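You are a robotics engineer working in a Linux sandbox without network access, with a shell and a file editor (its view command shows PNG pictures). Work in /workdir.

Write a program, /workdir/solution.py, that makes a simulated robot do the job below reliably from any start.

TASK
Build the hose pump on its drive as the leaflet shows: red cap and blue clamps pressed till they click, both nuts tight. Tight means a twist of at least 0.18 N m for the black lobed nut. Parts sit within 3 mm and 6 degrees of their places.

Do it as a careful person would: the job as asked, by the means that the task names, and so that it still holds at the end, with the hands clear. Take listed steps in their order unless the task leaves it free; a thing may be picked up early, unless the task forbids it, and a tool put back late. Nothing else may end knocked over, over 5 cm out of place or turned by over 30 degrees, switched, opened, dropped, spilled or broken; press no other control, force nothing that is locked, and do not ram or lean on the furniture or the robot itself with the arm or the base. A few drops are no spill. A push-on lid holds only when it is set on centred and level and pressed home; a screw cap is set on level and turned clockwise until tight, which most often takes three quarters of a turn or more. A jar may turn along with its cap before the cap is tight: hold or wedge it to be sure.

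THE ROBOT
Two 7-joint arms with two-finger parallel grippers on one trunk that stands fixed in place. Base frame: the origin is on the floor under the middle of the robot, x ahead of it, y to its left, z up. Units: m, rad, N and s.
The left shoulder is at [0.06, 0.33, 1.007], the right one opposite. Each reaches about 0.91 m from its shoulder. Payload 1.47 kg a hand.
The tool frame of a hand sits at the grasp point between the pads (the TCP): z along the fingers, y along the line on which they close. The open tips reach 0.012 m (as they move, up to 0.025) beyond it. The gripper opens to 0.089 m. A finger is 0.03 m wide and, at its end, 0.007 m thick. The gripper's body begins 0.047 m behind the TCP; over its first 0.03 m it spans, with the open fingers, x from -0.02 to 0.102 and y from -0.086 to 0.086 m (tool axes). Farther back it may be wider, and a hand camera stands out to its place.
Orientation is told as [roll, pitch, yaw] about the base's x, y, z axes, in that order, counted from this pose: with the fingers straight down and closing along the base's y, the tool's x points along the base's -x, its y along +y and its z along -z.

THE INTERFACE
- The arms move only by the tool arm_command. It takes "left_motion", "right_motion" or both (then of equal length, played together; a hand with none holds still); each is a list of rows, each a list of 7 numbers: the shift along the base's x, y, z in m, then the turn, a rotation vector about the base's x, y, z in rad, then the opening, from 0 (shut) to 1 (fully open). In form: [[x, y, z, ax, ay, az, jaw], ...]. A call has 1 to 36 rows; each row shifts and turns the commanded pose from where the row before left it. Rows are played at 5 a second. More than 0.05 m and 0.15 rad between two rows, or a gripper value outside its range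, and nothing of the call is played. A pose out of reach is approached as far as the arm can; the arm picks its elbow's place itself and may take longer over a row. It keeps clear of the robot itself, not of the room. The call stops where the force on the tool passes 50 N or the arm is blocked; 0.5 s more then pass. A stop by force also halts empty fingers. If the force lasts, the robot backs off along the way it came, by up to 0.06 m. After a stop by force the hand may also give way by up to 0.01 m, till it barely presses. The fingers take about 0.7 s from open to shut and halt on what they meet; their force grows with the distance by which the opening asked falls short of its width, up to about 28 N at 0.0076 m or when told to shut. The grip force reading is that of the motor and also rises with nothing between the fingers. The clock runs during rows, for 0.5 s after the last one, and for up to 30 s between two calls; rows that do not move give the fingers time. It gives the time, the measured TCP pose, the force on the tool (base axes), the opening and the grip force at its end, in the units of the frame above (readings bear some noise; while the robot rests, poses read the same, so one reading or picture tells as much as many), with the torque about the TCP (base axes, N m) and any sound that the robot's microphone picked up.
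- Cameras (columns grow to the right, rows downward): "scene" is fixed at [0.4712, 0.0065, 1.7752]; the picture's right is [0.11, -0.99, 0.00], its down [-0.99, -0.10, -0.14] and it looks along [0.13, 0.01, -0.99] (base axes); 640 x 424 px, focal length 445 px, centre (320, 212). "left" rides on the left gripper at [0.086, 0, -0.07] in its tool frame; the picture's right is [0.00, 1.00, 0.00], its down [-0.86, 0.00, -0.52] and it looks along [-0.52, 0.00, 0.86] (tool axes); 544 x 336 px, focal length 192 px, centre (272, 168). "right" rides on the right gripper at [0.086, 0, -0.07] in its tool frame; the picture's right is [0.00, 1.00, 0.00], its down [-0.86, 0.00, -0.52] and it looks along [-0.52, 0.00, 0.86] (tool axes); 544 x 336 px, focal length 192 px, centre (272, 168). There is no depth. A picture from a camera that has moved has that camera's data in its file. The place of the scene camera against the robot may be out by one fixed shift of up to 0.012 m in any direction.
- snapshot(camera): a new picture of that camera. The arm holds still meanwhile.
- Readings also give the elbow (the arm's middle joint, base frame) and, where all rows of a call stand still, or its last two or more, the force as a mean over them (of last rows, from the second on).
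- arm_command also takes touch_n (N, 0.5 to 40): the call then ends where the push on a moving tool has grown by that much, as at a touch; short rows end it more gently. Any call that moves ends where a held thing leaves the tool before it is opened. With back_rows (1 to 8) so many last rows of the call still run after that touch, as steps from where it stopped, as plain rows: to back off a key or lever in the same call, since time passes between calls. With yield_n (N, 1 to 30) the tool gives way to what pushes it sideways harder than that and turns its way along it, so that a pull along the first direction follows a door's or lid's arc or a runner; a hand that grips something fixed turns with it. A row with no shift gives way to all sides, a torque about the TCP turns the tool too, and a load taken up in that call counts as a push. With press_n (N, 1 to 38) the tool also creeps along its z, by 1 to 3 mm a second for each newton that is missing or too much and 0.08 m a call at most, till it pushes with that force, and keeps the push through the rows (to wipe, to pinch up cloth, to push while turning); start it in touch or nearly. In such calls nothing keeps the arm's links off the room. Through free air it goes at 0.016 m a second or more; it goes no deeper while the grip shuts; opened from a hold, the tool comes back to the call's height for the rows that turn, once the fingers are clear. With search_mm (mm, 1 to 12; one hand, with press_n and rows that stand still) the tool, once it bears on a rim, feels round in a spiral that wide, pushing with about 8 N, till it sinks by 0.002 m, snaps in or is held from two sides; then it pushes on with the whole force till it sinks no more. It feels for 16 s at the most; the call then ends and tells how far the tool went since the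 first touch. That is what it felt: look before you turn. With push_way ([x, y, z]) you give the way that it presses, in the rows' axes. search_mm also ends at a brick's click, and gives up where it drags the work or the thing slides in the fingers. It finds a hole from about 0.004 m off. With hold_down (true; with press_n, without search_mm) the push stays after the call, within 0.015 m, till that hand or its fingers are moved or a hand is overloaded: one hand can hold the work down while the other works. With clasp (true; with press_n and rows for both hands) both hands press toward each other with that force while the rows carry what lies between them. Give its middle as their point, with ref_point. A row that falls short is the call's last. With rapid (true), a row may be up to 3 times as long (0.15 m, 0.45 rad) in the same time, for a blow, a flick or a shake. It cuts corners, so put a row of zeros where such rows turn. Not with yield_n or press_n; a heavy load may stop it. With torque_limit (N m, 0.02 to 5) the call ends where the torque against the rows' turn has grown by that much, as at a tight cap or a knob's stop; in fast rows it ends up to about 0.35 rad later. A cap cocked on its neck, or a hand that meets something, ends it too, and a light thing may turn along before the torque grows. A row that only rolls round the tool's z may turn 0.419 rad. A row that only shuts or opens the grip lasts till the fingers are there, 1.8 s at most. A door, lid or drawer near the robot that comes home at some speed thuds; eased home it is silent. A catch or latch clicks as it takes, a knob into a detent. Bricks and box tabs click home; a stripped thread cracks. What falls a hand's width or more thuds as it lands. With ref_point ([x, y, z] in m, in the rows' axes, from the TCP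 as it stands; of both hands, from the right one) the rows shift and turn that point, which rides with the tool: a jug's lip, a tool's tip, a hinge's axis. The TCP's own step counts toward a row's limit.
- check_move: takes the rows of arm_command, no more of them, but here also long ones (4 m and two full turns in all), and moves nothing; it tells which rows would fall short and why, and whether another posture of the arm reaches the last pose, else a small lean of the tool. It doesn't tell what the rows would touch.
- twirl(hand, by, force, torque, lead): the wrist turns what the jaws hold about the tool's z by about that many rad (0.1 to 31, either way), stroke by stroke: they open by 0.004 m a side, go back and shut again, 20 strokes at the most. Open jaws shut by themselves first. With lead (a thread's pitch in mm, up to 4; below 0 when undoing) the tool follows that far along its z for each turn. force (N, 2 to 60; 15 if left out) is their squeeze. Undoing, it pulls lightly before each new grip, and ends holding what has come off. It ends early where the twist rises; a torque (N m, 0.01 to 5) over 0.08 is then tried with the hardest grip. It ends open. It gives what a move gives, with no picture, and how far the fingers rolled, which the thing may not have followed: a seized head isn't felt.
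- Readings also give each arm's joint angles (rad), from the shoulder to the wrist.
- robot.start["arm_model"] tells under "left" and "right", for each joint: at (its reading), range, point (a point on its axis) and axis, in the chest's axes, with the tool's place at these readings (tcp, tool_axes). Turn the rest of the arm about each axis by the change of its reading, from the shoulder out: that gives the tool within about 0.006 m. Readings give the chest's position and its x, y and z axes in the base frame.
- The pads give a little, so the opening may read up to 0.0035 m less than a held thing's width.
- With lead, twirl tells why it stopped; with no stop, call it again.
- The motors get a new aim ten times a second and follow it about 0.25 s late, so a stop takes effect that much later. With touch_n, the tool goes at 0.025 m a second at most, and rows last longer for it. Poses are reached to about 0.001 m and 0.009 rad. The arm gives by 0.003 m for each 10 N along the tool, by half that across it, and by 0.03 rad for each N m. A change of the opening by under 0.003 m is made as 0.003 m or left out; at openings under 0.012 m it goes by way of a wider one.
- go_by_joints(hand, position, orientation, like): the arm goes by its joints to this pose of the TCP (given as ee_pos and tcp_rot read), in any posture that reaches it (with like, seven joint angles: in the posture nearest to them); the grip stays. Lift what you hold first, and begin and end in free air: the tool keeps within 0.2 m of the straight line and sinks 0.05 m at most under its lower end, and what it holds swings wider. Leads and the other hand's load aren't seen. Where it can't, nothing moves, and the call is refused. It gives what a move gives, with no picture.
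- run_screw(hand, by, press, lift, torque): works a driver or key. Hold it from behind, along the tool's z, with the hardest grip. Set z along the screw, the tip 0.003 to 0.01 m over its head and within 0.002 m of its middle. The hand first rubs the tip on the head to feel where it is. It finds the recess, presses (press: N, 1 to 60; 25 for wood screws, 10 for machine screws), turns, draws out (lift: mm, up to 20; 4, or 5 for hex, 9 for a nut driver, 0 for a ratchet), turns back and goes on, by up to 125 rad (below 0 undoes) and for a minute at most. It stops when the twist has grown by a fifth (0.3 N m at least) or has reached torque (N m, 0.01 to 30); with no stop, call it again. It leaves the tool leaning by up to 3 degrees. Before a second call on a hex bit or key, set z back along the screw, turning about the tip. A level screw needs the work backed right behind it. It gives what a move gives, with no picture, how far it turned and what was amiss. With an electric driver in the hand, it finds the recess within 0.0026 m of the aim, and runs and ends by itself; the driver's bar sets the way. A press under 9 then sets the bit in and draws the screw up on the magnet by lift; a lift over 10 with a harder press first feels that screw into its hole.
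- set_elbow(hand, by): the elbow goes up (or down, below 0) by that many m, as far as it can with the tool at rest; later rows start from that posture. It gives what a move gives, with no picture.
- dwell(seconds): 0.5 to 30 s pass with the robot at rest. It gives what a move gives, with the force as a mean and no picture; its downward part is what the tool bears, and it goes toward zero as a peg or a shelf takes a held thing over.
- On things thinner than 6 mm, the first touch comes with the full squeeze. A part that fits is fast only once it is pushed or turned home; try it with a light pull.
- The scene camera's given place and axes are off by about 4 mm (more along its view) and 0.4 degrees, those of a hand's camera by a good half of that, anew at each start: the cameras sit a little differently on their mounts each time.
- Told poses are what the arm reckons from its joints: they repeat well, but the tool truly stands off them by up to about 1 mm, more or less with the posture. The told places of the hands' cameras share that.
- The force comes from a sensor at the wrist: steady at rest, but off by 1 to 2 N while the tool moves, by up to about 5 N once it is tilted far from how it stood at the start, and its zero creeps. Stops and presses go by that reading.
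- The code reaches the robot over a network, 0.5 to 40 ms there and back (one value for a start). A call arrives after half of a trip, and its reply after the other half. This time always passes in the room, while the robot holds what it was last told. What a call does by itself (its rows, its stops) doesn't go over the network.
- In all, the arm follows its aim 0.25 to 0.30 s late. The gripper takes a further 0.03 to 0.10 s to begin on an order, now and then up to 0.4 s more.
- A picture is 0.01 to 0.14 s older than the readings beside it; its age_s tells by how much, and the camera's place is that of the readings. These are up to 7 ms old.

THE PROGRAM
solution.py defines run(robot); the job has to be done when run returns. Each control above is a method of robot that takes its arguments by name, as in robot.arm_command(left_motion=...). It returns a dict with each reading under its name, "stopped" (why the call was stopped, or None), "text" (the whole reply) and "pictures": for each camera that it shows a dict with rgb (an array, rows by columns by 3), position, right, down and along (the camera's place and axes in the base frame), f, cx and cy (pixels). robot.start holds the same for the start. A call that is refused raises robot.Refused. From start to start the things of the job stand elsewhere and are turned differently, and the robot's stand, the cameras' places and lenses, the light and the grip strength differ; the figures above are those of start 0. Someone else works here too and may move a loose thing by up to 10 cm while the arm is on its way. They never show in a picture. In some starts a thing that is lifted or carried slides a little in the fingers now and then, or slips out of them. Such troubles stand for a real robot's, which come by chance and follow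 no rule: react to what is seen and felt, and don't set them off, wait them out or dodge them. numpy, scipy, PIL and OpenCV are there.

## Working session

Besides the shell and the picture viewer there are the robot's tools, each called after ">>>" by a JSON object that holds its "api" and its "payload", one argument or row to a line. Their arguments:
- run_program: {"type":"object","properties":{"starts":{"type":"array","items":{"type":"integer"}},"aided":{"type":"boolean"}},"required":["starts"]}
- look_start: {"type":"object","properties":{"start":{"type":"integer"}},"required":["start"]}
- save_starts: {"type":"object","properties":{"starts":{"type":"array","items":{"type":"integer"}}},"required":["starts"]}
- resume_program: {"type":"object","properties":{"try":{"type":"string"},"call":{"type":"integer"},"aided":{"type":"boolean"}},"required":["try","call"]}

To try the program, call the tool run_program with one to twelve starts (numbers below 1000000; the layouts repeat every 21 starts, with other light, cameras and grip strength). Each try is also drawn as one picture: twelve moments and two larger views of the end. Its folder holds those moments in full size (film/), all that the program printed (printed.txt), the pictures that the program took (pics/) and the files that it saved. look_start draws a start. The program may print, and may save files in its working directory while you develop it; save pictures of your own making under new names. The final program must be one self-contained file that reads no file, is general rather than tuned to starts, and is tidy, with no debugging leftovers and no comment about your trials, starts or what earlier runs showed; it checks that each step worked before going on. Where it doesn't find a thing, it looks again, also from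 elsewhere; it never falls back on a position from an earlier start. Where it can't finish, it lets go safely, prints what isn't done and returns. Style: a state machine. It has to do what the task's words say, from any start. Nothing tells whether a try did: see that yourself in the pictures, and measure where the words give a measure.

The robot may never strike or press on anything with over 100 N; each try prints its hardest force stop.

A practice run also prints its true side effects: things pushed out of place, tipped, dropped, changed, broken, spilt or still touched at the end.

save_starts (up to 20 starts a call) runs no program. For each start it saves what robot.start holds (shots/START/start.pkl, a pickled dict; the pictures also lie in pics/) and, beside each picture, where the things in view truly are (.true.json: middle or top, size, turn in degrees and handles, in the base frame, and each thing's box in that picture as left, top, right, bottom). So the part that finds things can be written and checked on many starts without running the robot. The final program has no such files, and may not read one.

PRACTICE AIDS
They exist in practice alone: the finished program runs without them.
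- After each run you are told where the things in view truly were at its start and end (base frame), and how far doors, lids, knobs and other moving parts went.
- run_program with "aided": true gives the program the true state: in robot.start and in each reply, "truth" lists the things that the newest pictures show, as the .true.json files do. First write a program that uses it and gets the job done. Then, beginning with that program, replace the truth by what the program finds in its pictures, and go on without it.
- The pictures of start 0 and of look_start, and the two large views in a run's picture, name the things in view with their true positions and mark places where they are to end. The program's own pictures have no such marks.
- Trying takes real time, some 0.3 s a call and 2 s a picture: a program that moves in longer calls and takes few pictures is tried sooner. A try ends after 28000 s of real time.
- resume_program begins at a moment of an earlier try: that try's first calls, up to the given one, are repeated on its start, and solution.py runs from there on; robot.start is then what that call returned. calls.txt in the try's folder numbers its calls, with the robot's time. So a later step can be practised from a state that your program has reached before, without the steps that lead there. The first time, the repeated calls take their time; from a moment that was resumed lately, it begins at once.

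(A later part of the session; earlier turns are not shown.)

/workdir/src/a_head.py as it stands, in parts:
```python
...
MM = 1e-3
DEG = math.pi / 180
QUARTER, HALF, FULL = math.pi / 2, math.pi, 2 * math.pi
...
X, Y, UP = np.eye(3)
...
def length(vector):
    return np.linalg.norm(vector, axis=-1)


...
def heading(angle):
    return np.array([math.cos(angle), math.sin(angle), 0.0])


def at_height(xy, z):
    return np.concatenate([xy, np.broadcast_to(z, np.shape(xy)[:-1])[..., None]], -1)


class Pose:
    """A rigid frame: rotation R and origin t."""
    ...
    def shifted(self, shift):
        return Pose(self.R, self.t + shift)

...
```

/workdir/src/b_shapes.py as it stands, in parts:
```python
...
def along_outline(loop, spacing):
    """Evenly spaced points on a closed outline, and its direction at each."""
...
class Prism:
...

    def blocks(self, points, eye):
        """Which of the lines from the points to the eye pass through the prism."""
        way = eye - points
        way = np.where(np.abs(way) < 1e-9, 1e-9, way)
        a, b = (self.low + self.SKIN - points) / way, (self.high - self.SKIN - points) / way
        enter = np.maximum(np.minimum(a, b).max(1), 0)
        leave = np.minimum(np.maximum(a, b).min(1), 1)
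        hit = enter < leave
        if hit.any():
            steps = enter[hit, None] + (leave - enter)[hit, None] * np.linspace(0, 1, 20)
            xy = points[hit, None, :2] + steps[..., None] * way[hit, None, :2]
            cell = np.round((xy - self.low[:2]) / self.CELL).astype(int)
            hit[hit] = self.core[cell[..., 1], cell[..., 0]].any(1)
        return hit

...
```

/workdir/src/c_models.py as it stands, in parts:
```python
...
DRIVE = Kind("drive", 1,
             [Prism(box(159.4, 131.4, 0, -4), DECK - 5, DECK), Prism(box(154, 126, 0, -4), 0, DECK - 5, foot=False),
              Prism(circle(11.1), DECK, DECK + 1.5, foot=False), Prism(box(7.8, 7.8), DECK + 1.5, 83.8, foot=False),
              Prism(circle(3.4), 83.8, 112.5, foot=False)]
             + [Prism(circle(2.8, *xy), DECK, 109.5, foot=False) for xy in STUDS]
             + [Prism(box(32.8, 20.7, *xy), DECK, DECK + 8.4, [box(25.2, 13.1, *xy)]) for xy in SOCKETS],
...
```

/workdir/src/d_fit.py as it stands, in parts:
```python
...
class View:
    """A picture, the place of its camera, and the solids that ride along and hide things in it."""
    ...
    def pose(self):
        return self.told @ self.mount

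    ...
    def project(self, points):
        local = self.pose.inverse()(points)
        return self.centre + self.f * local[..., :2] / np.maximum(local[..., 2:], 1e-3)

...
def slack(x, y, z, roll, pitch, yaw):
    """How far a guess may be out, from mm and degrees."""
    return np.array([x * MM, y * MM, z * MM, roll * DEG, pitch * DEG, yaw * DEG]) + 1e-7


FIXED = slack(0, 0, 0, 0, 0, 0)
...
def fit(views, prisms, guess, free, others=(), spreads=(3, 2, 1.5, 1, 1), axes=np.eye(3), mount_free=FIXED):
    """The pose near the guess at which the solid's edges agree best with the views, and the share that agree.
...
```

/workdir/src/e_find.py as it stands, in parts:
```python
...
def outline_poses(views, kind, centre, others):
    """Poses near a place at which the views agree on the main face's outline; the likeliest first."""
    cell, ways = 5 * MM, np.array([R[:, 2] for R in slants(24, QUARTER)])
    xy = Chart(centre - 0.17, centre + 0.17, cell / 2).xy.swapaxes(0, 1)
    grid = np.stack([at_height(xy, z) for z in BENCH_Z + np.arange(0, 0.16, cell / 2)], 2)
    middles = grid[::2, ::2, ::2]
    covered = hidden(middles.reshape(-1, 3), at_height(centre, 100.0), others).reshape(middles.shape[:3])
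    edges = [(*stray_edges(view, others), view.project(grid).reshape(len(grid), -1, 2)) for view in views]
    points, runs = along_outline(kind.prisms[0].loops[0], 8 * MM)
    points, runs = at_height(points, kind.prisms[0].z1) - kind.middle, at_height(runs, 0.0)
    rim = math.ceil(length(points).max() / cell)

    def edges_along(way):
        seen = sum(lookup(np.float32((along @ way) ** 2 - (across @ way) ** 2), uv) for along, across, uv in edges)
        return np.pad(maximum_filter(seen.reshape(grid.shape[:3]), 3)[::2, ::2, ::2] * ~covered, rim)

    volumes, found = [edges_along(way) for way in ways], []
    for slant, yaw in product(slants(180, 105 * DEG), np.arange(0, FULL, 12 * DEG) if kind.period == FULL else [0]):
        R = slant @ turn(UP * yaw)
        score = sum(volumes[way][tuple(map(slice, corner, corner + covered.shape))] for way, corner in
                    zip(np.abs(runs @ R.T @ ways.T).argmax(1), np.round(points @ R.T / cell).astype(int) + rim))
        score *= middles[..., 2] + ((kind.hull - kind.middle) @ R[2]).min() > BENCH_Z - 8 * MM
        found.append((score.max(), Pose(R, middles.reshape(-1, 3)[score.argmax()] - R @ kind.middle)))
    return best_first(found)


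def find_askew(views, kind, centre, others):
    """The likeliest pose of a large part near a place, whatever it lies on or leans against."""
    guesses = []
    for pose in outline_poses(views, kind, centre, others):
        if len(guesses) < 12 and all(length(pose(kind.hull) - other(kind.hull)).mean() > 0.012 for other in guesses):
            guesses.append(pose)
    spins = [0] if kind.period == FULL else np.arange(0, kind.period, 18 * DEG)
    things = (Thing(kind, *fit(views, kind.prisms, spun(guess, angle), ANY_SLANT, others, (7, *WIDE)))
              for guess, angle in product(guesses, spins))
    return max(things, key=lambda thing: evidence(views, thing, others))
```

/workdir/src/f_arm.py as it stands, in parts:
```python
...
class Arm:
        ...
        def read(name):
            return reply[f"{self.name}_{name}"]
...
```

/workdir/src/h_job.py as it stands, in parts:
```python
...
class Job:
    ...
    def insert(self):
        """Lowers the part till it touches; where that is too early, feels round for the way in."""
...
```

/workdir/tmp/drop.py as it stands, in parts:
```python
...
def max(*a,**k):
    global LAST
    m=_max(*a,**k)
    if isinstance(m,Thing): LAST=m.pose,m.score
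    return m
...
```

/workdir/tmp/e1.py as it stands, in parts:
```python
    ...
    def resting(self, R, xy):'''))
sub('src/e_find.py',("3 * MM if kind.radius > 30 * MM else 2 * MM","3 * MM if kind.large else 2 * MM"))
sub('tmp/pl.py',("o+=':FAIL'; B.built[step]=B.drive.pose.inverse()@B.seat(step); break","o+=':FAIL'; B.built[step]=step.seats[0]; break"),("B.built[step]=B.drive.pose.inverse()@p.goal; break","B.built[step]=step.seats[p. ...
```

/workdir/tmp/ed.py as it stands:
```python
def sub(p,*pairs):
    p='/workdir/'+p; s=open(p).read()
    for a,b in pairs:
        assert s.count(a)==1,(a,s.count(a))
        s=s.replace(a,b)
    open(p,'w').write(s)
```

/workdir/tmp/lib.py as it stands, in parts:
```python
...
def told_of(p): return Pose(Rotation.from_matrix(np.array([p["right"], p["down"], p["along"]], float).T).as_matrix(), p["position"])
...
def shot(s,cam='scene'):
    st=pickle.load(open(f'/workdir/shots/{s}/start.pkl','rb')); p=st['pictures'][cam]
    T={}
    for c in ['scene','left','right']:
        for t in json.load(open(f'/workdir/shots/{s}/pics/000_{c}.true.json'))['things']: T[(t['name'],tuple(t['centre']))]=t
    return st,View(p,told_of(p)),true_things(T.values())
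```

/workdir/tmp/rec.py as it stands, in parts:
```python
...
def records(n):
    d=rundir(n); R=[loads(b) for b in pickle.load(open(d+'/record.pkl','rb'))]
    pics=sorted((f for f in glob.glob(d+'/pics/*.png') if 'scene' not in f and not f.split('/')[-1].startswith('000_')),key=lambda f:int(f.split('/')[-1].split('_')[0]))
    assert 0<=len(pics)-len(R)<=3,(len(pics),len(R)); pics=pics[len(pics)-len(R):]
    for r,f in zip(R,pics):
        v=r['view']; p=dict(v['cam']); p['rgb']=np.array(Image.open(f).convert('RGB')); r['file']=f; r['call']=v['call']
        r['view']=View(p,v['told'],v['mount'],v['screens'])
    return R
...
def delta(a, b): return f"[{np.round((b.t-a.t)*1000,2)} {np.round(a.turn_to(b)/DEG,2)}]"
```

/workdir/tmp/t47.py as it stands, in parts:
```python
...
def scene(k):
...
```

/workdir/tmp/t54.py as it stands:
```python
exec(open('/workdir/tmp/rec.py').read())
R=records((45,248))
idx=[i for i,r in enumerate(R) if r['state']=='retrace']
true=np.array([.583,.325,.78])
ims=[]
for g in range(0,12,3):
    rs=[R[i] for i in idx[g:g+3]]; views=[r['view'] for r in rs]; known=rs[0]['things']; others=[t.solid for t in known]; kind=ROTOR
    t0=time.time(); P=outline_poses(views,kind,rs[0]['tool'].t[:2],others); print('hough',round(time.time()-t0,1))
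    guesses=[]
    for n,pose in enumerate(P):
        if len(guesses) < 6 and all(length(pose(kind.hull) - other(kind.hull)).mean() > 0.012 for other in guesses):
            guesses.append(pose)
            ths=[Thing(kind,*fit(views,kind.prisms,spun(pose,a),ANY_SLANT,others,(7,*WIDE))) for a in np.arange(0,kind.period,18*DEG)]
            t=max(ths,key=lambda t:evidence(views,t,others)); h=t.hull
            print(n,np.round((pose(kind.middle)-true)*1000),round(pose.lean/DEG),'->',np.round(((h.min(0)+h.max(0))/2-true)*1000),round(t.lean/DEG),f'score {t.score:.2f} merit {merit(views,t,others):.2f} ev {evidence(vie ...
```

```bash
cd /workdir && python - <<'E'
import sys,re; sys.path.insert(0,'tmp')
from ed import sub
sub('src/b_shapes.py',('''    def blocks(self, points, eye):
''','''    def wires(self, spacing):
        """Points and directions along its axis if it is a pin, else along its top rim, and its foot if it is tall."""
        height, loop = self.z1 - self.z0, self.loops[0]
        if np.ptp(loop, axis=0).max() < 10 * MM:
            return [(np.append(loop.mean(0), z), UP) for z in np.arange(self.z1, self.z0, -spacing / 2)]
        return [(np.append(xy, z), np.append(way, 0)) for xy, way in zip(*along_outline(loop, spacing))
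                for z in ([self.z0, self.z1] if height > 30 * MM else [self.z1])]

    def blocks(self, points, eye):
'''))
sub('src/e_find.py',
('''    points, runs = along_outline(kind.prisms[0].loops[0], 8 * MM)
    points, runs = at_height(points, kind.prisms[0].z1) - kind.middle, at_height(runs, 0.0)
''','''    points, runs = np.array([wire for prism in kind.prisms for wire in prism.wires(12 * MM)]).swapaxes(0, 1)
    points = points - kind.middle
'''),
("np.arange(0, FULL, 12 * DEG) if kind.period == FULL else [0]):","np.arange(0, kind.period, 15 * DEG)):"),
('''    spins = [0] if kind.period == FULL else np.arange(0, kind.period, 18 * DEG)
''','''    spins = [0] if kind.period == FULL else np.arange(0, kind.period, 30 * DEG)
'''))
E
python tmp/t54.py;  sed -i 's/    volumes, found = \[edges_along(way) for way in ways\], \[\]/    volumes, found = np.array([edges_along(way) for way in ways]), []\n    volumes -= volumes.mean(0)/' src/e_find.py; python tmp/t54.py
```

```text
hough 9.4
0 [-1.  1. -5.] 68 -> [ 4. -2. -2.] 63 score 0.53 merit 0.89 ev 77
7 [ 4. -4.  0.] 58 -> [ 5. -4. -3.] 59 score 0.44 merit 0.72 ev 39
8 [-1. -4.  0.] 58 -> [ 4. -2. -1.] 62 score 0.51 merit 0.85 ev 86
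11 [-1.  1.  0.] 45 -> [ 5. -3. -1.] 57 score 0.43 merit 0.71 ev 28
23 [  4. -14.  15.] 68 -> [  3. -16.  13.] 62 score 0.35 merit 0.53 ev -19
25 [  4. -19.  25.] 62 -> [  4. -19.  19.] 61 score 0.31 merit 0.44 ev -28
hough 9.9
0 [3. 1. 0.] 68 -> [ 3. -2. -3.] 64 score 0.56 merit 0.93 ev 90
5 [3. 1. 0.] 68 -> [ 3. -2. -4.] 64 score 0.55 merit 0.93 ev 89
19 [-2.  1. -5.] 31 -> [ 5. -3. -2.] 57 score 0.43 merit 0.69 ev 35
24 [3. 1. 0.] 68 -> [ 3. -2. -3.] 63 score 0.56 merit 0.93 ev 101
27 [ 3. -9. 15.] 76 -> [ 5. -6.  4.] 66 score 0.29 merit 0.48 ev 1
34 [ -2. -14.  15.] 62 -> [  2. -16.   6.] 67 score 0.30 merit 0.43 ev -46
hough 9.8
0 [ 1. -4.  5.] 68 -> [ 4. -2. -3.] 63 score 0.56 merit 0.94 ev 101
11 [6. 1. 5.] 58 -> [ 4. -2. -2.] 63 score 0.56 merit 0.93 ev 100
12 [1. 1. 0.] 68 -> [ 4. -2. -3.] 63 score 0.57 merit 0.94 ev 101
16 [-4.  1.  0.] 31 -> [ 3. -3. -4.] 46 score 0.33 merit 0.50 ev -22
17 [-9. 11.  5.] 97 -> [-10.  12.   6.] 99 score 0.20 merit 0.19 ev -100
21 [ 6. -4. 15.] 71 -> [ 4. -2. -2.] 63 score 0.53 merit 0.88 ev 98
hough 8.8
0 [ 4. -1.  5.] 68 -> [ 3. -2. -2.] 63 score 0.55 merit 0.92 ev 77
4 [-1.  4. -5.] 62 -> [ 3. -2. -1.] 63 score 0.55 merit 0.92 ev 78
9 [-1. -1.  0.] 58 -> [ 4. -2. -1.] 62 score 0.55 merit 0.91 ev 77
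16 [ -1. -16.  15.] 52 -> [  3. -18.  13.] 54 score 0.30 merit 0.44 ev -52
23 [-1. -6. 10.] 62 -> [ 5. -3.  3.] 60 score 0.43 merit 0.73 ev 29
24 [4. 4. 0.] 47 -> [ 4. -2. -2.] 55 score 0.41 merit 0.68 ev 18
hough 7.7
0 [ 4. -4.  5.] 68 -> [ 4. -2. -1.] 62 score 0.55 merit 0.92 ev 76
3 [ 4. -4.  0.] 58 -> [ 5. -4. -3.] 59 score 0.44 merit 0.72 ev 39
6 [-1.  1.  0.] 45 -> [ 5. -3. -1.] 57 score 0.43 merit 0.71 ev 28
7 [ -1. -19.  15.] 58 -> [  3. -20.  12.] 63 score 0.21 merit 0.29 ev -82
8 [-1.  1.  0.] 47 -> [ 5. -3. -1.] 58 score 0.44 merit 0.74 ev 27
16 [ 4. -9. 15.] 52 -> [ 5. -4.  0.] 58 score 0.40 merit 0.66 ev 16
hough 7.6
0 [-2.  1. -5.] 68 -> [ 3. -2. -3.] 63 score 0.56 merit 0.94 ev 102
5 [-2.  1.  5.] 90 -> [1. 0. 3.] 88 score 0.23 merit 0.33 ev -53
7 [ 3. -4.  0.] 58 -> [ 3. -2. -3.] 63 score 0.56 merit 0.93 ev 100
9 [-2. -4.  0.] 58 -> [ 4. -2. -3.] 63 score 0.55 merit 0.92 ev 100
11 [18.  6. 10.] 76 -> [16.  1.  1.] 73 score 0.24 merit 0.38 ev -68
13 [ 8. 11. 15.] 100 -> [ 9. 14. 15.] 105 score 0.23 merit 0.21 ev -82
hough 7.8
0 [ 1. -4.  5.] 68 -> [ 4. -2. -3.] 63 score 0.56 merit 0.94 ev 101
4 [-9. 11.  5.] 97 -> [-10.  12.   6.] 99 score 0.20 merit 0.19 ev -100
11 [-4. -4. -5.] 58 -> [ 4. -2. -2.] 62 score 0.50 merit 0.83 ev 91
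13 [ 6. -4. 15.] 71 -> [ 4. -2. -2.] 63 score 0.53 merit 0.88 ev 98
15 [  1. -14.  25.] 71 -> [  3. -17.  16.] 65 score 0.31 merit 0.45 ev -33
16 [1. 1. 5.] 47 -> [ 4. -2. -2.] 63 score 0.53 merit 0.88 ev 95
hough 8.0
0 [ 4. -1.  5.] 68 -> [ 3. -2. -2.] 63 score 0.55 merit 0.92 ev 77
3 [ -1. -16.  15.] 52 -> [  3. -18.  13.] 54 score 0.30 merit 0.44 ev -52
9 [-1. -1.  0.] 58 -> [ 4. -2. -1.] 62 score 0.55 merit 0.91 ev 77
11 [-11.   9.  -5.] 31 -> [ 2. -0. -7.] 42 score 0.30 merit 0.46 ev -38
15 [4. 4. 5.] 62 -> [ 4. -2. -1.] 63 score 0.55 merit 0.92 ev 78
16 [-1.  4. -5.] 90 -> [-2.  1. -4.] 92 score 0.22 merit 0.31 ev -41
```

```bash
cd /workdir && cat > tmp/t56.py <<'E'
exec(open('/workdir/tmp/rec.py').read())
f=sorted(glob.glob('/workdir/runs/045_start248/pics/*scene.png'))[1]; p=json.load(open(f[:-3]+'json')); p['rgb']=np.array(Image.open(f).convert('RGB')); print(f,{k:v for k,v in p.items() if k!='rgb'})
R=records((45,248)); things=R[4]['things']; drive=[t for t in things if t.kind is DRIVE][0]
for spreads,free in (((6,4,3,2,1.5,1),slack(8,8,3,.1,.1,.3)),((10,6,4,3,2,1.5,1),slack(8,8,3,.1,.1,.3)),((12,9,6,4,3,2,1.5,1),slack(12,12,3,.1,.1,.3))):
    v=View(p,told_of(p)); _,s=fit([v],*drive.solid,FIXED,[],spreads,mount_free=free); print(spreads,round(s,2),delta(Pose(),v.mount))
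# capture range on the saved starts
for spreads,free in (((6,4,3,2,1.5,1),slack(8,8,3,.1,.1,.3)),((10,6,4,3,2,1.5,1),slack(8,8,3,.1,.1,.3)),((12,9,6,4,3,2,1.5,1),slack(12,12,3,.1,.1,.3))):
    ok=[]
    for s in range(20):
        st,v0,T=shot(s); d=[t for t in T if t.kind is DRIVE]
        if not d: continue
        d=d[0]; _,s0=fit([v0],*d.solid,FIXED,[],(10,6,4,3,2,1.5,1),mount_free=slack(8,8,3,.1,.1,.3))
        if s0<0.5: continue
        for k in range(8):
            v=View(v0.picture,v0.pose.shifted(heading(k*FULL/8)*.024)); fit([v],*d.solid,FIXED,[],spreads,mount_free=free)
            ok.append(length(v.project(d.middle)-v0.project(d.middle))<1)
    print(spreads,np.mean(ok),len(ok))
E
python tmp/t56.py
```

```text
/workdir/runs/045_start248/pics/123_scene.png {'position': [0.1374, -0.6743, 1.1595], 'right': [0.8199, -0.5725, 0.0], 'down': [-0.2086, -0.2988, -0.9312], 'along': [0.5331, 0.7635, -0.3644], 'f': 582.5, 'cx': 320.0, 'cy': 212.0, 'age_s': 0.024}
(6, 4, 3, 2, 1.5, 1) 0.34 [[ 6.96  4.99 -3.63] [ 0.05 -0.01  0.64]]
(10, 6, 4, 3, 2, 1.5, 1) 0.55 [[ 7.21  6.25 -0.38] [-0.02  0.07 -0.03]]
(12, 9, 6, 4, 3, 2, 1.5, 1) 0.55 [[ 7.54  6.44 -0.53] [-0.01  0.06 -0.06]]
(6, 4, 3, 2, 1.5, 1) 0.14375 160
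(10, 6, 4, 3, 2, 1.5, 1) 0.68125 160
(12, 9, 6, 4, 3, 2, 1.5, 1) 0.9125 160
```

```bash
cd /workdir && ls src tmp | head -150 && wc -l src/*.py solution.py
```

```text
src:
a_head.py
b_shapes.py
c_models.py
d_fit.py
e_find.py
f_arm.py
g_plan.py
h_job.py

tmp:
ba.py
ba1.pkl
ba2.pkl
ba2.py
base.py
build.py
colours.py
crops.py
dev_tail.py
dims.py
drop.py
e1.py
e10.py
e2.py
e3.py
e4.py
e5.py
ed.py
final.py
final_023.py
final_035.py
final_036.py
final_043.py
h100.pkl
h106.pkl
kin.py
lib.py
log.sh
mc.py
mount8False.pkl
mount8True.pkl
o1.txt
o2.txt
o3.txt
o4.txt
ortho.py
p_cap.png
p_clamp.png
p_cover.png
p_nut.png
p_plate.png
p_roller.png
p_rotor.png
p_track.png
peek.py
pics.py
pl.py
probe_head.py
q.py
rec.py
sheet.py
sheet0.png
sheet1.png
sheet2.png
sheet3.png
show.py
t1.py
t10.py
t11.py
t12.py
t13.py
t14.py
t15.py
t16.py
t17.py
t18.py
t19.py
t2.py
t20.py
t21.py
t22.py
t23.py
t3.py
t30.py
t31.py
t32.py
t33.py
t34.py
t35.py
t36.py
t4.py
t40.py
t41.py
t42.py
t43.py
t44.py
t45.py
t46.py
t47.py
t48.py
t49.py
t5.py
t50.py
t51.py
t52.py
t53.py
t54.py
t55.py
t56.py
t7.py
t8.py
t9.py
tidy.py
tints.pkl
true248.pkl
v.png
v1.png
v2.png
v3.png
v4.png
x1.py
x12.py
x2.py
x3.py
x4.py
x5.py
   106 src/a_head.py
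   113 src/b_shapes.py
   166 src/c_models.py
   165 src/d_fit.py
   209 src/e_find.py
   309 src/f_arm.py
   405 src/g_plan.py
   477 src/h_job.py
  1831 solution.py
  3781 total
```

```bash
cd /workdir && cat src/h_job.py
```

```text
# ---------------------------------------------------------------- the job, as a state machine

HAND_MOUNT_FREE = slack(3, 3, 3, 0.4, 0.4, 0.4)
SCENE_MOUNT_FREE = slack(8, 8, 3, 0.1, 0.1, 0.3)
LOOKOUTS = [("left", -30), ("left", 0), ("right", 20), ("right", -5)]
MAX_TRIES = 30
STROKE = 0.05
SEATED, NUT_STARTED = 2.5 * MM, 8 * MM
SLIDES = [(0, 0), (4, 0), (9, 0), (-4, 0), (0, 9), (0, -9)]
NUT_TURN = 38.0


class Job:
    """Each state is a method that returns the next state."""

    def __init__(self, robot):
        self.robot = robot
        self.left, self.right = Arm(robot, "left"), Arm(robot, "right")
        self.bench = Bench(self.left, self.right)
        self.scene, self.scene_mount = None, Pose()
        self.plan, self.surveyed, self.unfound, self.tries = None, False, 0, 0

    def run(self, state):
        while state:
            try:
                state = state()
            except (Setback, self.robot.Refused) as setback:
                print(f"Setback: {setback}.")
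                self.tries += 1
                state = self.recover if self.tries < MAX_TRIES else self.give_up

    @property
    def step(self):
        return next((step for step in STEPS if step not in self.bench.built), None)

    @property
    def seat(self):
        return self.bench.seat(self.step, self.plan.seat)

    def take_turn(self, arm):
        (self.right if arm is self.left else self.left).park()
        return arm

    # measuring

    def look_round(self, arm, hover, opening, quarters):
        """Pictures from a pose, with the hand rolled by quarter turns and last unrolled."""
        points = self.bench.points()

        def free(pose, angle):
            return (abs(arm.twist(pose) - angle) < MAX_TWIST and arm.spare_height(spun(pose, angle), opening) > 0
                    and all(arm.room(spun(pose, angle * k / 4), opening, points) > 6 * MM for k in range(1, 5)))

        for rise in np.arange(0, 0.1, 0.02):
            pose = arm.pulled_in(hover.shifted(UP * rise))
            angles = sorted((angle for angle in (-QUARTER, QUARTER, -HALF, HALF) if free(pose, angle)),
                            key=lambda angle: (abs(angle), abs(arm.twist(pose) - angle)))[:quarters]
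            if angles:
                break
        angles = sorted(angles, key=abs)[::-1] + [0.0]
        arm.opening = opening
        if arm.load:
            arm.carry(spun(pose, angles[0]), points)
        elif pose.lean > 3.1:
            arm.travel(spun(pose, angles[0]))
        else:
            arm.travel(pose)
            arm.spin(angles[0])
        views = [arm.look()]
        for before, angle in zip(angles, angles[1:]):
            arm.spin(angle - before)
            views.append(arm.look())
        return views

    def look_down(self, arm, xy, height, quarters):
        spot = at_height(xy, height)
        return self.look_round(self.take_turn(arm), tool_pose(spot, bearing(spot - arm.shoulder)), JAW, quarters)

    def refine(self, arm, views, thing):
        """Fits a thing to several views. The first time, that also shows how the camera sits on this hand."""
        mount_free = FIXED if arm.calibrated or len(views) < 3 else HAND_MOUNT_FREE
        free = ANY_SLANT if thing.askew else slack(4, 4, 2 if mount_free is FIXED else 0.3, 0, 0, 4)
        spreads = (2, 1.5, 1, 1, 1) if arm.calibrated else (8, 6, 4, 3, 2, 1.5, 1, 1, 1)
        others = self.bench.solids(without=thing)
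        pose, thing.score = fit(views, *thing.solid, free, others, spreads, mount_free=mount_free)
        thing.pose = pose if thing.askew else pose.shifted(UP * (thing.pose.t[2] - pose.t[2]))
        if mount_free is not FIXED and thing.score > SEEN:
            arm.mount, arm.calibrated = views[0].mount, True
        return thing.score > 0.3

    def locate_drive(self, views):
        """Measures the drive, and the rotor on it, from the left hand."""
        bench = self.bench
        if not (any(bench.follow_drive(view, 0.25) for view in views[::-1])
                and self.refine(self.left, views, bench.drive)):
            raise Setback("the drive is not where it was")
        if self.step and self.step.on_rotor:
            square = bench.square_rotor()
            guesses = [bench.drive.pose @ square.turned(UP * play * DEG) for play in (-5, 0, 5)]
            rotor, _ = best_of(views, ROTOR.prisms + ROLLERS_ON_ROTOR[:len(bench.built) - 1], guesses,
                               slack(0.5, 0.5, 1.5, 0, 0, 5), [bench.drive.solid])
            rotor = bench.drive.pose.inverse() @ rotor
            bench.built[STEPS[0]] = Pose.level(*rotor.t[:2], square.t[2], rotor.yaw)

    def note_hold(self):
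        """Sees how the part looks in the fingers while it still rests on the bench."""
        grip, arm = self.plan.grip, self.plan.grip.arm
        grip.seen, _ = fit([arm.own_view(arm.look())], grip.kind.prisms, grip.held, slack(1.5, 1, 1.5, 0.5, 1, 4))
        if grip.kind.large:
            up = arm.pose.R[2]
            grip.held = grip.seen.shifted(up * (up @ (grip.held.t - grip.seen.t)))

    def check_hold(self, view):
        """Sees whether the part has slid in the fingers. Only a large part shows well enough for finer changes."""
        grip, arm = self.plan.grip, self.plan.grip.arm
        views, prisms = [arm.own_view(view)], grip.kind.prisms
        guesses = [grip.seen.shifted(-arm.pose.R[2] * down * MM).turned(Y * pitch * DEG, np.zeros(3))
                   for down, pitch in SLIDES]
        slid, slid_support = best_of(views, prisms, guesses, slack(0.7, 0.5, 3, 0.5, 4, 3))
        kept, support = fit(views, prisms, grip.seen, slack(0.7, 0.7, 0.7, 0.5, 1, 2))
        has_slid = slid_support > max(support + 0.15, SEEN)
        if has_slid or grip.kind.large:
            seen = slid if has_slid else kept
            grip.held, grip.seen = seen @ grip.seen.inverse() @ grip.held, seen

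    def height(self):
        """How far the held part is over its seat."""
        return self.left.pose.t[2] - self.plan.grip.tool_at(self.seat).t[2]

    def seen_seated(self):
        """Whether a picture from between the open fingers shows the part in its seat."""
        kind, seat, views, others = self.step.kind, self.seat, [self.left.look()], self.bench.solids()
        aside = at_height((self.plan.grip.in_hand(self.left.pose).pose.t - seat.t)[:2], 0.0)
        guesses = [seat.shifted(shift + UP * rise).turned(UP * yaw * DEG)
                   for shift, rise, yaw in product((0, aside), self.step.rises, (0, 20, 40) if kind is NUT else [0])]
        free = slack(0.7, 0.7, 3, 0.5, 0.5, 4)
        part = max((Thing(kind, *fit(views, kind.prisms, guess, free, others, WIDE)) for guess in guesses),
                   key=lambda thing: merit(views, thing, others))
        return part.score > 0.22 and part.pose.t[2] - seat.t[2] < 4 * MM

    # states: finding things

    def survey(self):
        """Clears the scene camera's view and looks for what the parts stand among."""
        bench = self.bench
        self.left.park()
        self.right.park()
        picture = self.robot.snapshot(camera="scene")["pictures"]["scene"]
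        axes = Rotation.from_matrix(np.array([picture["right"], picture["down"], picture["along"]]).T).as_matrix()
        self.scene = View(picture, Pose(axes, picture["position"]), self.scene_mount)
        bench.find_setting(self.scene)
        if bench.follow_drive(self.scene, 1.0):
            return self.measure_drive
        self.scene = None
        return self.search

    def measure_drive(self):
        """Looks at the drive from over it, and for small parts that may have fallen onto it."""
        bench, arm = self.bench, self.left
        lost = [kind for kind in PARTS if kind in bench.upset and bench.missing(kind) and not kind.large]
        views = self.look_down(arm, bench.drive.pose.t[:2], TRAVEL_Z + 0.03, 1 if arm.calibrated and not lost else 3)
        self.locate_drive(views)
        for kind in lost:
            bench.search_pump(views, kind)
        return self.retrace if self.scene else self.choose

    def retrace(self):
        """Looks for a missing large part where it was last seen, each time from a little elsewhere."""
        for kind, xy in self.bench.last_seen.items():
            if kind in PARTS and kind.large and self.bench.missing(kind):
                arm = self.left if xy[1] > -0.08 else self.right
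                views = self.look_down(arm, xy + 0.02 * heading(self.tries)[:2], TRAVEL_Z + 0.03, 3)
                self.bench.search_askew(views, kind)
        return self.take_stock

    def take_stock(self):
        """Corrects the scene camera's place by the measured drive, and finds the parts in its picture."""
        bench, view, self.scene = self.bench, self.scene, None
        _, support = fit([view], *bench.drive.solid, FIXED, bench.solids(without=bench.drive), (6, 4, 3, 2, 1.5, 1),
                         mount_free=SCENE_MOUNT_FREE)
        if support > SEEN:
            self.scene_mount = view.mount
        view.mount = self.scene_mount
        bench.find_setting(view)
        bench.observe(view, WORK_LOW, WORK_HIGH, bench.doubted)
        return self.search

    def search(self):
        """Looks for whatever is missing with the hands' cameras, from several places."""
        bench = self.bench
        for name, azimuth in LOOKOUTS:
            if bench.drive and not bench.missing(*PARTS):
                break
            arm = getattr(self, name)
            xy = (arm.shoulder + 0.6 * heading(azimuth * DEG))[:2]
            for view in self.look_down(arm, xy, 0.96, 3):
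                if bench.drive is None:
                    bench.follow_drive(view, 1.0)
                bench.observe(view, xy - 0.3, xy + 0.3)
        self.surveyed, self.unfound = True, bench.missing(*PARTS)
        if self.unfound:
            bench.doubted.clear()
        return self.choose

    # states: deciding

    def choose(self):
        bench = self.bench
        self.tries += 1
        if self.tries > MAX_TRIES:
            return self.give_up
        if self.step is None:
            return self.finish
        if self.tries > MAX_TRIES // 4:
            bench.may_have_fallen(self.step.kind)
        if bench.drive is None or bench.front is None:
            raise Setback("the drive or the bench's edge is not to be seen")
        if not self.left.calibrated:
            return self.measure_drive
        if not self.surveyed or bench.missing(*PARTS) > self.unfound:
            return self.survey
        self.plan = bench.plan_for(self.step)
        if self.plan is None:
            self.tries += MAX_TRIES // 5
            bench.doubt(self.step.kind)
            raise Setback(f"no way is found to fetch the {self.step.kind.name}")
        return self.approach

    # states: taking and leaving

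    def approach(self):
        """Looks at the thing from over it, and checks that the planned grip still fits."""
        plan, bench = self.plan, self.bench
        thing, grip, arm = plan.thing, plan.grip, self.take_turn(plan.grip.arm)
        opening, expected = grip.opening, Thing(thing.kind, thing.pose)
        with bench.attempt(grip):
            views = self.look_round(arm, grip.backed_off(HOVER), opening, 1 if arm.calibrated else 2)
        if thing is bench.drive:
            self.locate_drive(views)
        else:
            nearby = expected.middle[:2] - 0.14, expected.middle[:2] + 0.14
            bench.observe(views[-1], *nearby)
            if thing in bench.loose:
                if not thing.askew:
                    bench.check_pose(views, thing)
                if not self.refine(arm, views, thing):
                    bench.forget(thing)
                    bench.observe(views[-1], *nearby)
            if thing not in bench.loose:
                bench.doubted.append(expected.middle)
                return self.choose
        if length(thing.middle - expected.middle) > 0.015 or thing.up @ expected.up < 0.9:
            return self.choose
        plan.grip = grip = grip.renewed(thing)
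        points = bench.points(without=thing)
        room = min(arm.room(grip.backed_off(rise), opening, points) for rise in np.arange(0, HOVER, 5 * MM))
        if room < room_to_take(thing) / 2 or not arm.reaches(grip.tool, strain=1):
            bench.failed_grips.append(grip)
            return self.choose
        return self.grasp

    def grasp(self):
        thing, grip, arm = self.plan.thing, self.plan.grip, self.plan.grip.arm
        with self.bench.attempt(grip):
            arm.move(arm.pulled_in(grip.backed_off(HOVER)), grip.backed_off(HOVER - 0.01), step=0.02)
            arm.raise_elbow()
            if arm.lower([(grip.up @ (arm.pose.t - grip.tool.t), 4 * MM)], touch=6, up=grip.up):
                raise Setback(f"the fingers met something at the {thing.kind.name}")
            arm.set_jaws(0)
            if abs(arm.width - grip.width) > 3 * MM:
                arm.release(GAP_TO_TAKE)
                raise Setback(f"the fingers missed the {thing.kind.name}")
        grip.shut_on(thing, arm.pose)
        if thing is self.bench.drive:
            return self.drag
        arm.load = grip
        self.bench.loose.remove(thing)
        self.note_hold()
        return self.set_down if self.plan.seat is None else self.align

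    def drag(self):
        """Slides the drive by its shaft, no farther in one stroke than the shaft stays between the pads."""
        arm, drive = self.left, self.bench.drive
        shift = at_height((self.plan.goal.t - drive.pose.t)[:2], 0.0)
        stroke = unit(shift) * min(length(shift) + 0.012, STROKE)
        try:
            arm.move(arm.pose.shifted(stroke), step=5 * MM)
        finally:
            arm.release(GAP_TO_TAKE)
        drive.pose = drive.pose.shifted(0.7 * stroke)
        arm.move(arm.pose.shifted(UP * 0.06), step=0.02)
        return self.measure_drive

    def set_down(self):
        bench, plan = self.bench, self.plan
        thing, grip, arm, goal = plan.thing, plan.grip, plan.grip.arm, plan.goal
        arm.carry(grip.tool_at(goal).shifted(UP * CARRY_HEIGHT), bench.points())
        self.check_hold(arm.look())
        arm.move(grip.tool_at(goal).shifted(UP * CARRY_HEIGHT), step=0.01)
        arm.lower([(arm.pose.t[2] - grip.tool_at(goal).t[2] - 8 * MM, 4 * MM), (12 * MM, 1 * MM)], touch=3)
        if arm.pose.t[2] - grip.tool_at(goal).t[2] > 9 * MM:
            bench.doubted.append(goal.t)
            raise Setback(f"something lies where the {thing.kind.name} was to go")
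        thing.pose = thing.kind.resting(goal.R, grip.in_hand(arm.pose).middle[:2])
        bench.loose.append(thing)
        arm.release(GAP_TO_TAKE)
        arm.move(arm.pose.shifted(UP * HOVER), step=0.02)
        return self.choose

    # states: building

    def align(self):
        """Brings the part over its seat, measuring both on the way down."""
        bench, arm, grip, step = self.bench, self.left, self.plan.grip, self.step
        top = max(thing.hull[:, 2].max() for thing in bench.assembly())
        rise = top + 8 * MM - Thing(step.kind, self.seat).floor
        views = self.look_round(arm, grip.tool_at(self.seat).shifted(UP * rise), 0, 1)
        self.locate_drive(views)
        self.check_hold(views[-1])
        if not arm.reaches(grip.tool_at(self.seat), strain=1):
            raise Setback(f"the seat of the {step.kind.name} is out of reach")
        arm.move(grip.tool_at(self.seat).shifted(UP * self.height()), step=0.015)
        if arm.lower([(self.height() - step.entry - 6 * MM, 4 * MM)], touch=6):
            raise Setback(f"something is in the way to the seat of the {step.kind.name}")
        for _ in range(2):
            arm.move(grip.tool_at(self.seat).shifted(UP * (step.entry + 5 * MM)), step=0.015)
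            views.append(arm.look())
            self.locate_drive(views)
            self.check_hold(views[-1])
        arm.move(grip.tool_at(self.seat).shifted(UP * (step.entry + 4 * MM)))
        return self.insert

    def insert(self):
        """Lowers the part till it touches; where that is too early, feels round for the way in."""
        arm, step = self.left, self.step
        arm.clicked = False
        legs = [(self.height() - step.entry + 4 * MM, 1 * MM), (step.entry - 7 * MM, 3 * MM), (6 * MM, 1 * MM)]
        arm.lower(legs, touch=5)
        if self.height() > (NUT_STARTED if step.kind is NUT else SEATED):
            arm.feel_in()
        if step.kind is NUT:
            return self.start_nut
        if self.height() > SEATED:
            arm.lower([(self.height() + 2 * MM, 2 * MM)], touch=8)
        if self.height() > 2 * SEATED:
            return self.withdraw
        if step.kind is PLATE:
            self.bench.built[STEPS[0]] = self.bench.square_rotor()
            arm.spin(wrap(arm.pose.yaw - self.plan.grip.tool_at(self.seat).yaw))
        arm.release(GAP_TO_LEAVE)
        if step.kind in (CAP, CLAMP):
            return self.press
        if self.seen_seated():
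            return self.leave
        arm.take_again(self.plan.grip)
        return self.withdraw

    def withdraw(self):
        """Lifts a part that did not go in; it is set down and taken anew."""
        self.left.move(self.left.pose.shifted(UP * (self.step.entry + 0.015 - self.height())), step=GENTLE)
        raise Setback(f"the {self.step.kind.name} did not go into its seat")

    def press(self):
        """Makes a part click home. With no click it is taken again, and withdrawn unless it holds."""
        arm, grip = self.left, self.plan.grip
        left_at = arm.pose
        if arm.clicked or arm.press_home(Thing(self.step.kind, self.seat), grip.tool_at(self.seat).R):
            return self.leave
        clear = arm.pose.shifted(UP * 0.015)
        arm.move(clear, Pose(left_at.R, at_height(left_at.t[:2], clear.t[2])), step=GENTLE)
        arm.set_jaws(grip.width + GAP_TO_LEAVE)
        arm.lower([(arm.pose.t[2] - left_at.t[2], 3 * MM)], touch=6)
        arm.take_again(grip)
        if not arm.held_fast():
            return self.withdraw
        arm.release(GAP_TO_LEAVE)
        return self.leave

    def start_nut(self):
        """Turns the nut onto the thread. The fingers stay shut till a light pull shows that it has caught."""
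        arm = self.left
        for _ in range(3):
            arm.spin(0.6)
            if arm.held_fast():
                return self.tighten
            arm.spin(-0.6)
            arm.lower([(self.height() - 4 * MM, 1 * MM)], touch=5)
            arm.feel_in()
        return self.withdraw

    def tighten(self):
        """Runs the nut down its stud till the twist rises; asks for less twist if the pads slip on it."""
        arm, rolled, torque = self.left, 0.0, 0.26
        arm.load = None
        for _ in range(7):
            turned, stopped = arm.twirl(max(NUT_TURN + 6 - rolled, 5), torque)
            rolled += turned
            if arm.width < self.plan.grip.width / 2:
                raise Setback("the nut is no longer between the fingers")
            if stopped:
                if "torque asked" in stopped and (abs(rolled - NUT_TURN) < 4 or self.seen_seated()):
                    return self.leave
                break
            if rolled > NUT_TURN + 5:
                torque = max(torque - 0.03, 0.2)
        return self.unscrew

    def unscrew(self):
        """Takes off a nut that did not come tight on the cover."""
        arm, grip = self.left, self.plan.grip
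        for _ in range(4):
            arm.twirl(-31, 0.4)
            if arm.width < grip.width + 3 * MM:
                arm.take_again(grip)
                return self.withdraw
        return self.give_up

    def leave(self):
        bench, arm, step = self.bench, self.left, self.step
        bench.built[step] = step.seats[self.plan.seat]
        bench.failed_grips.clear()
        self.tries = 0
        arm.move(arm.pose.shifted(UP * 0.06), step=GENTLE)
        return self.press_again if arm.popped and step.kind in (CAP, CLAMP, TRACK) else self.choose

    def press_again(self):
        """Something was heard to come unclipped: presses the clipped parts again, and sees that they are there."""
        bench, arm = self.bench, self.left
        arm.clicked = arm.popped = False
        for step in [step for step in bench.built if step.kind in (CAP, CLAMP)]:
            part = Thing(step.kind, bench.drive.pose @ bench.built[step])
            clicked = arm.press_home(part, arm.pose.R)
            arm.move(arm.overhead(arm.pose).shifted(UP * 0.01), step=GENTLE)
            if clicked:
                break
            colour, share = arm.look().colour(part)
            if share > 0.2 and colour < 0.3:
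                del bench.built[step]
                bench.may_have_fallen(step.kind)
        return self.choose

    # states: troubles and the end

    def recover(self):
        """Gets the hands clear, sets down what they hold, and looks at everything again."""
        self.surveyed = False
        if self.plan:
            grip = self.plan.grip
            self.bench.may_have_fallen(grip.kind)
            self.bench.last_seen[grip.kind] = grip.in_hand(grip.arm.pose).middle[:2]
        for arm in (self.left, self.right):
            if not arm.parked:
                arm.move(arm.overhead(arm.pose), step=0.02)
            if arm.load:
                self.plan = first(first(self.bench.placings(self.plan.thing, arm.load, ring)) for ring in RINGS)
                if self.plan is None:
                    raise Setback("there is no room to set the part down")
                return self.set_down
        self.plan = None
        return self.survey

    def give_up(self):
        with suppress(Setback, self.robot.Refused):
            if self.recover() == self.set_down:
                self.set_down()
        with suppress(Setback, self.robot.Refused):
            self.finish()
        print("Not done:", ", ".join(step.kind.name for step in STEPS if step not in self.bench.built))

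    def finish(self):
        self.left.park()
        self.right.park()


def run(robot):
    job = Job(robot)
    job.run(job.survey)
```

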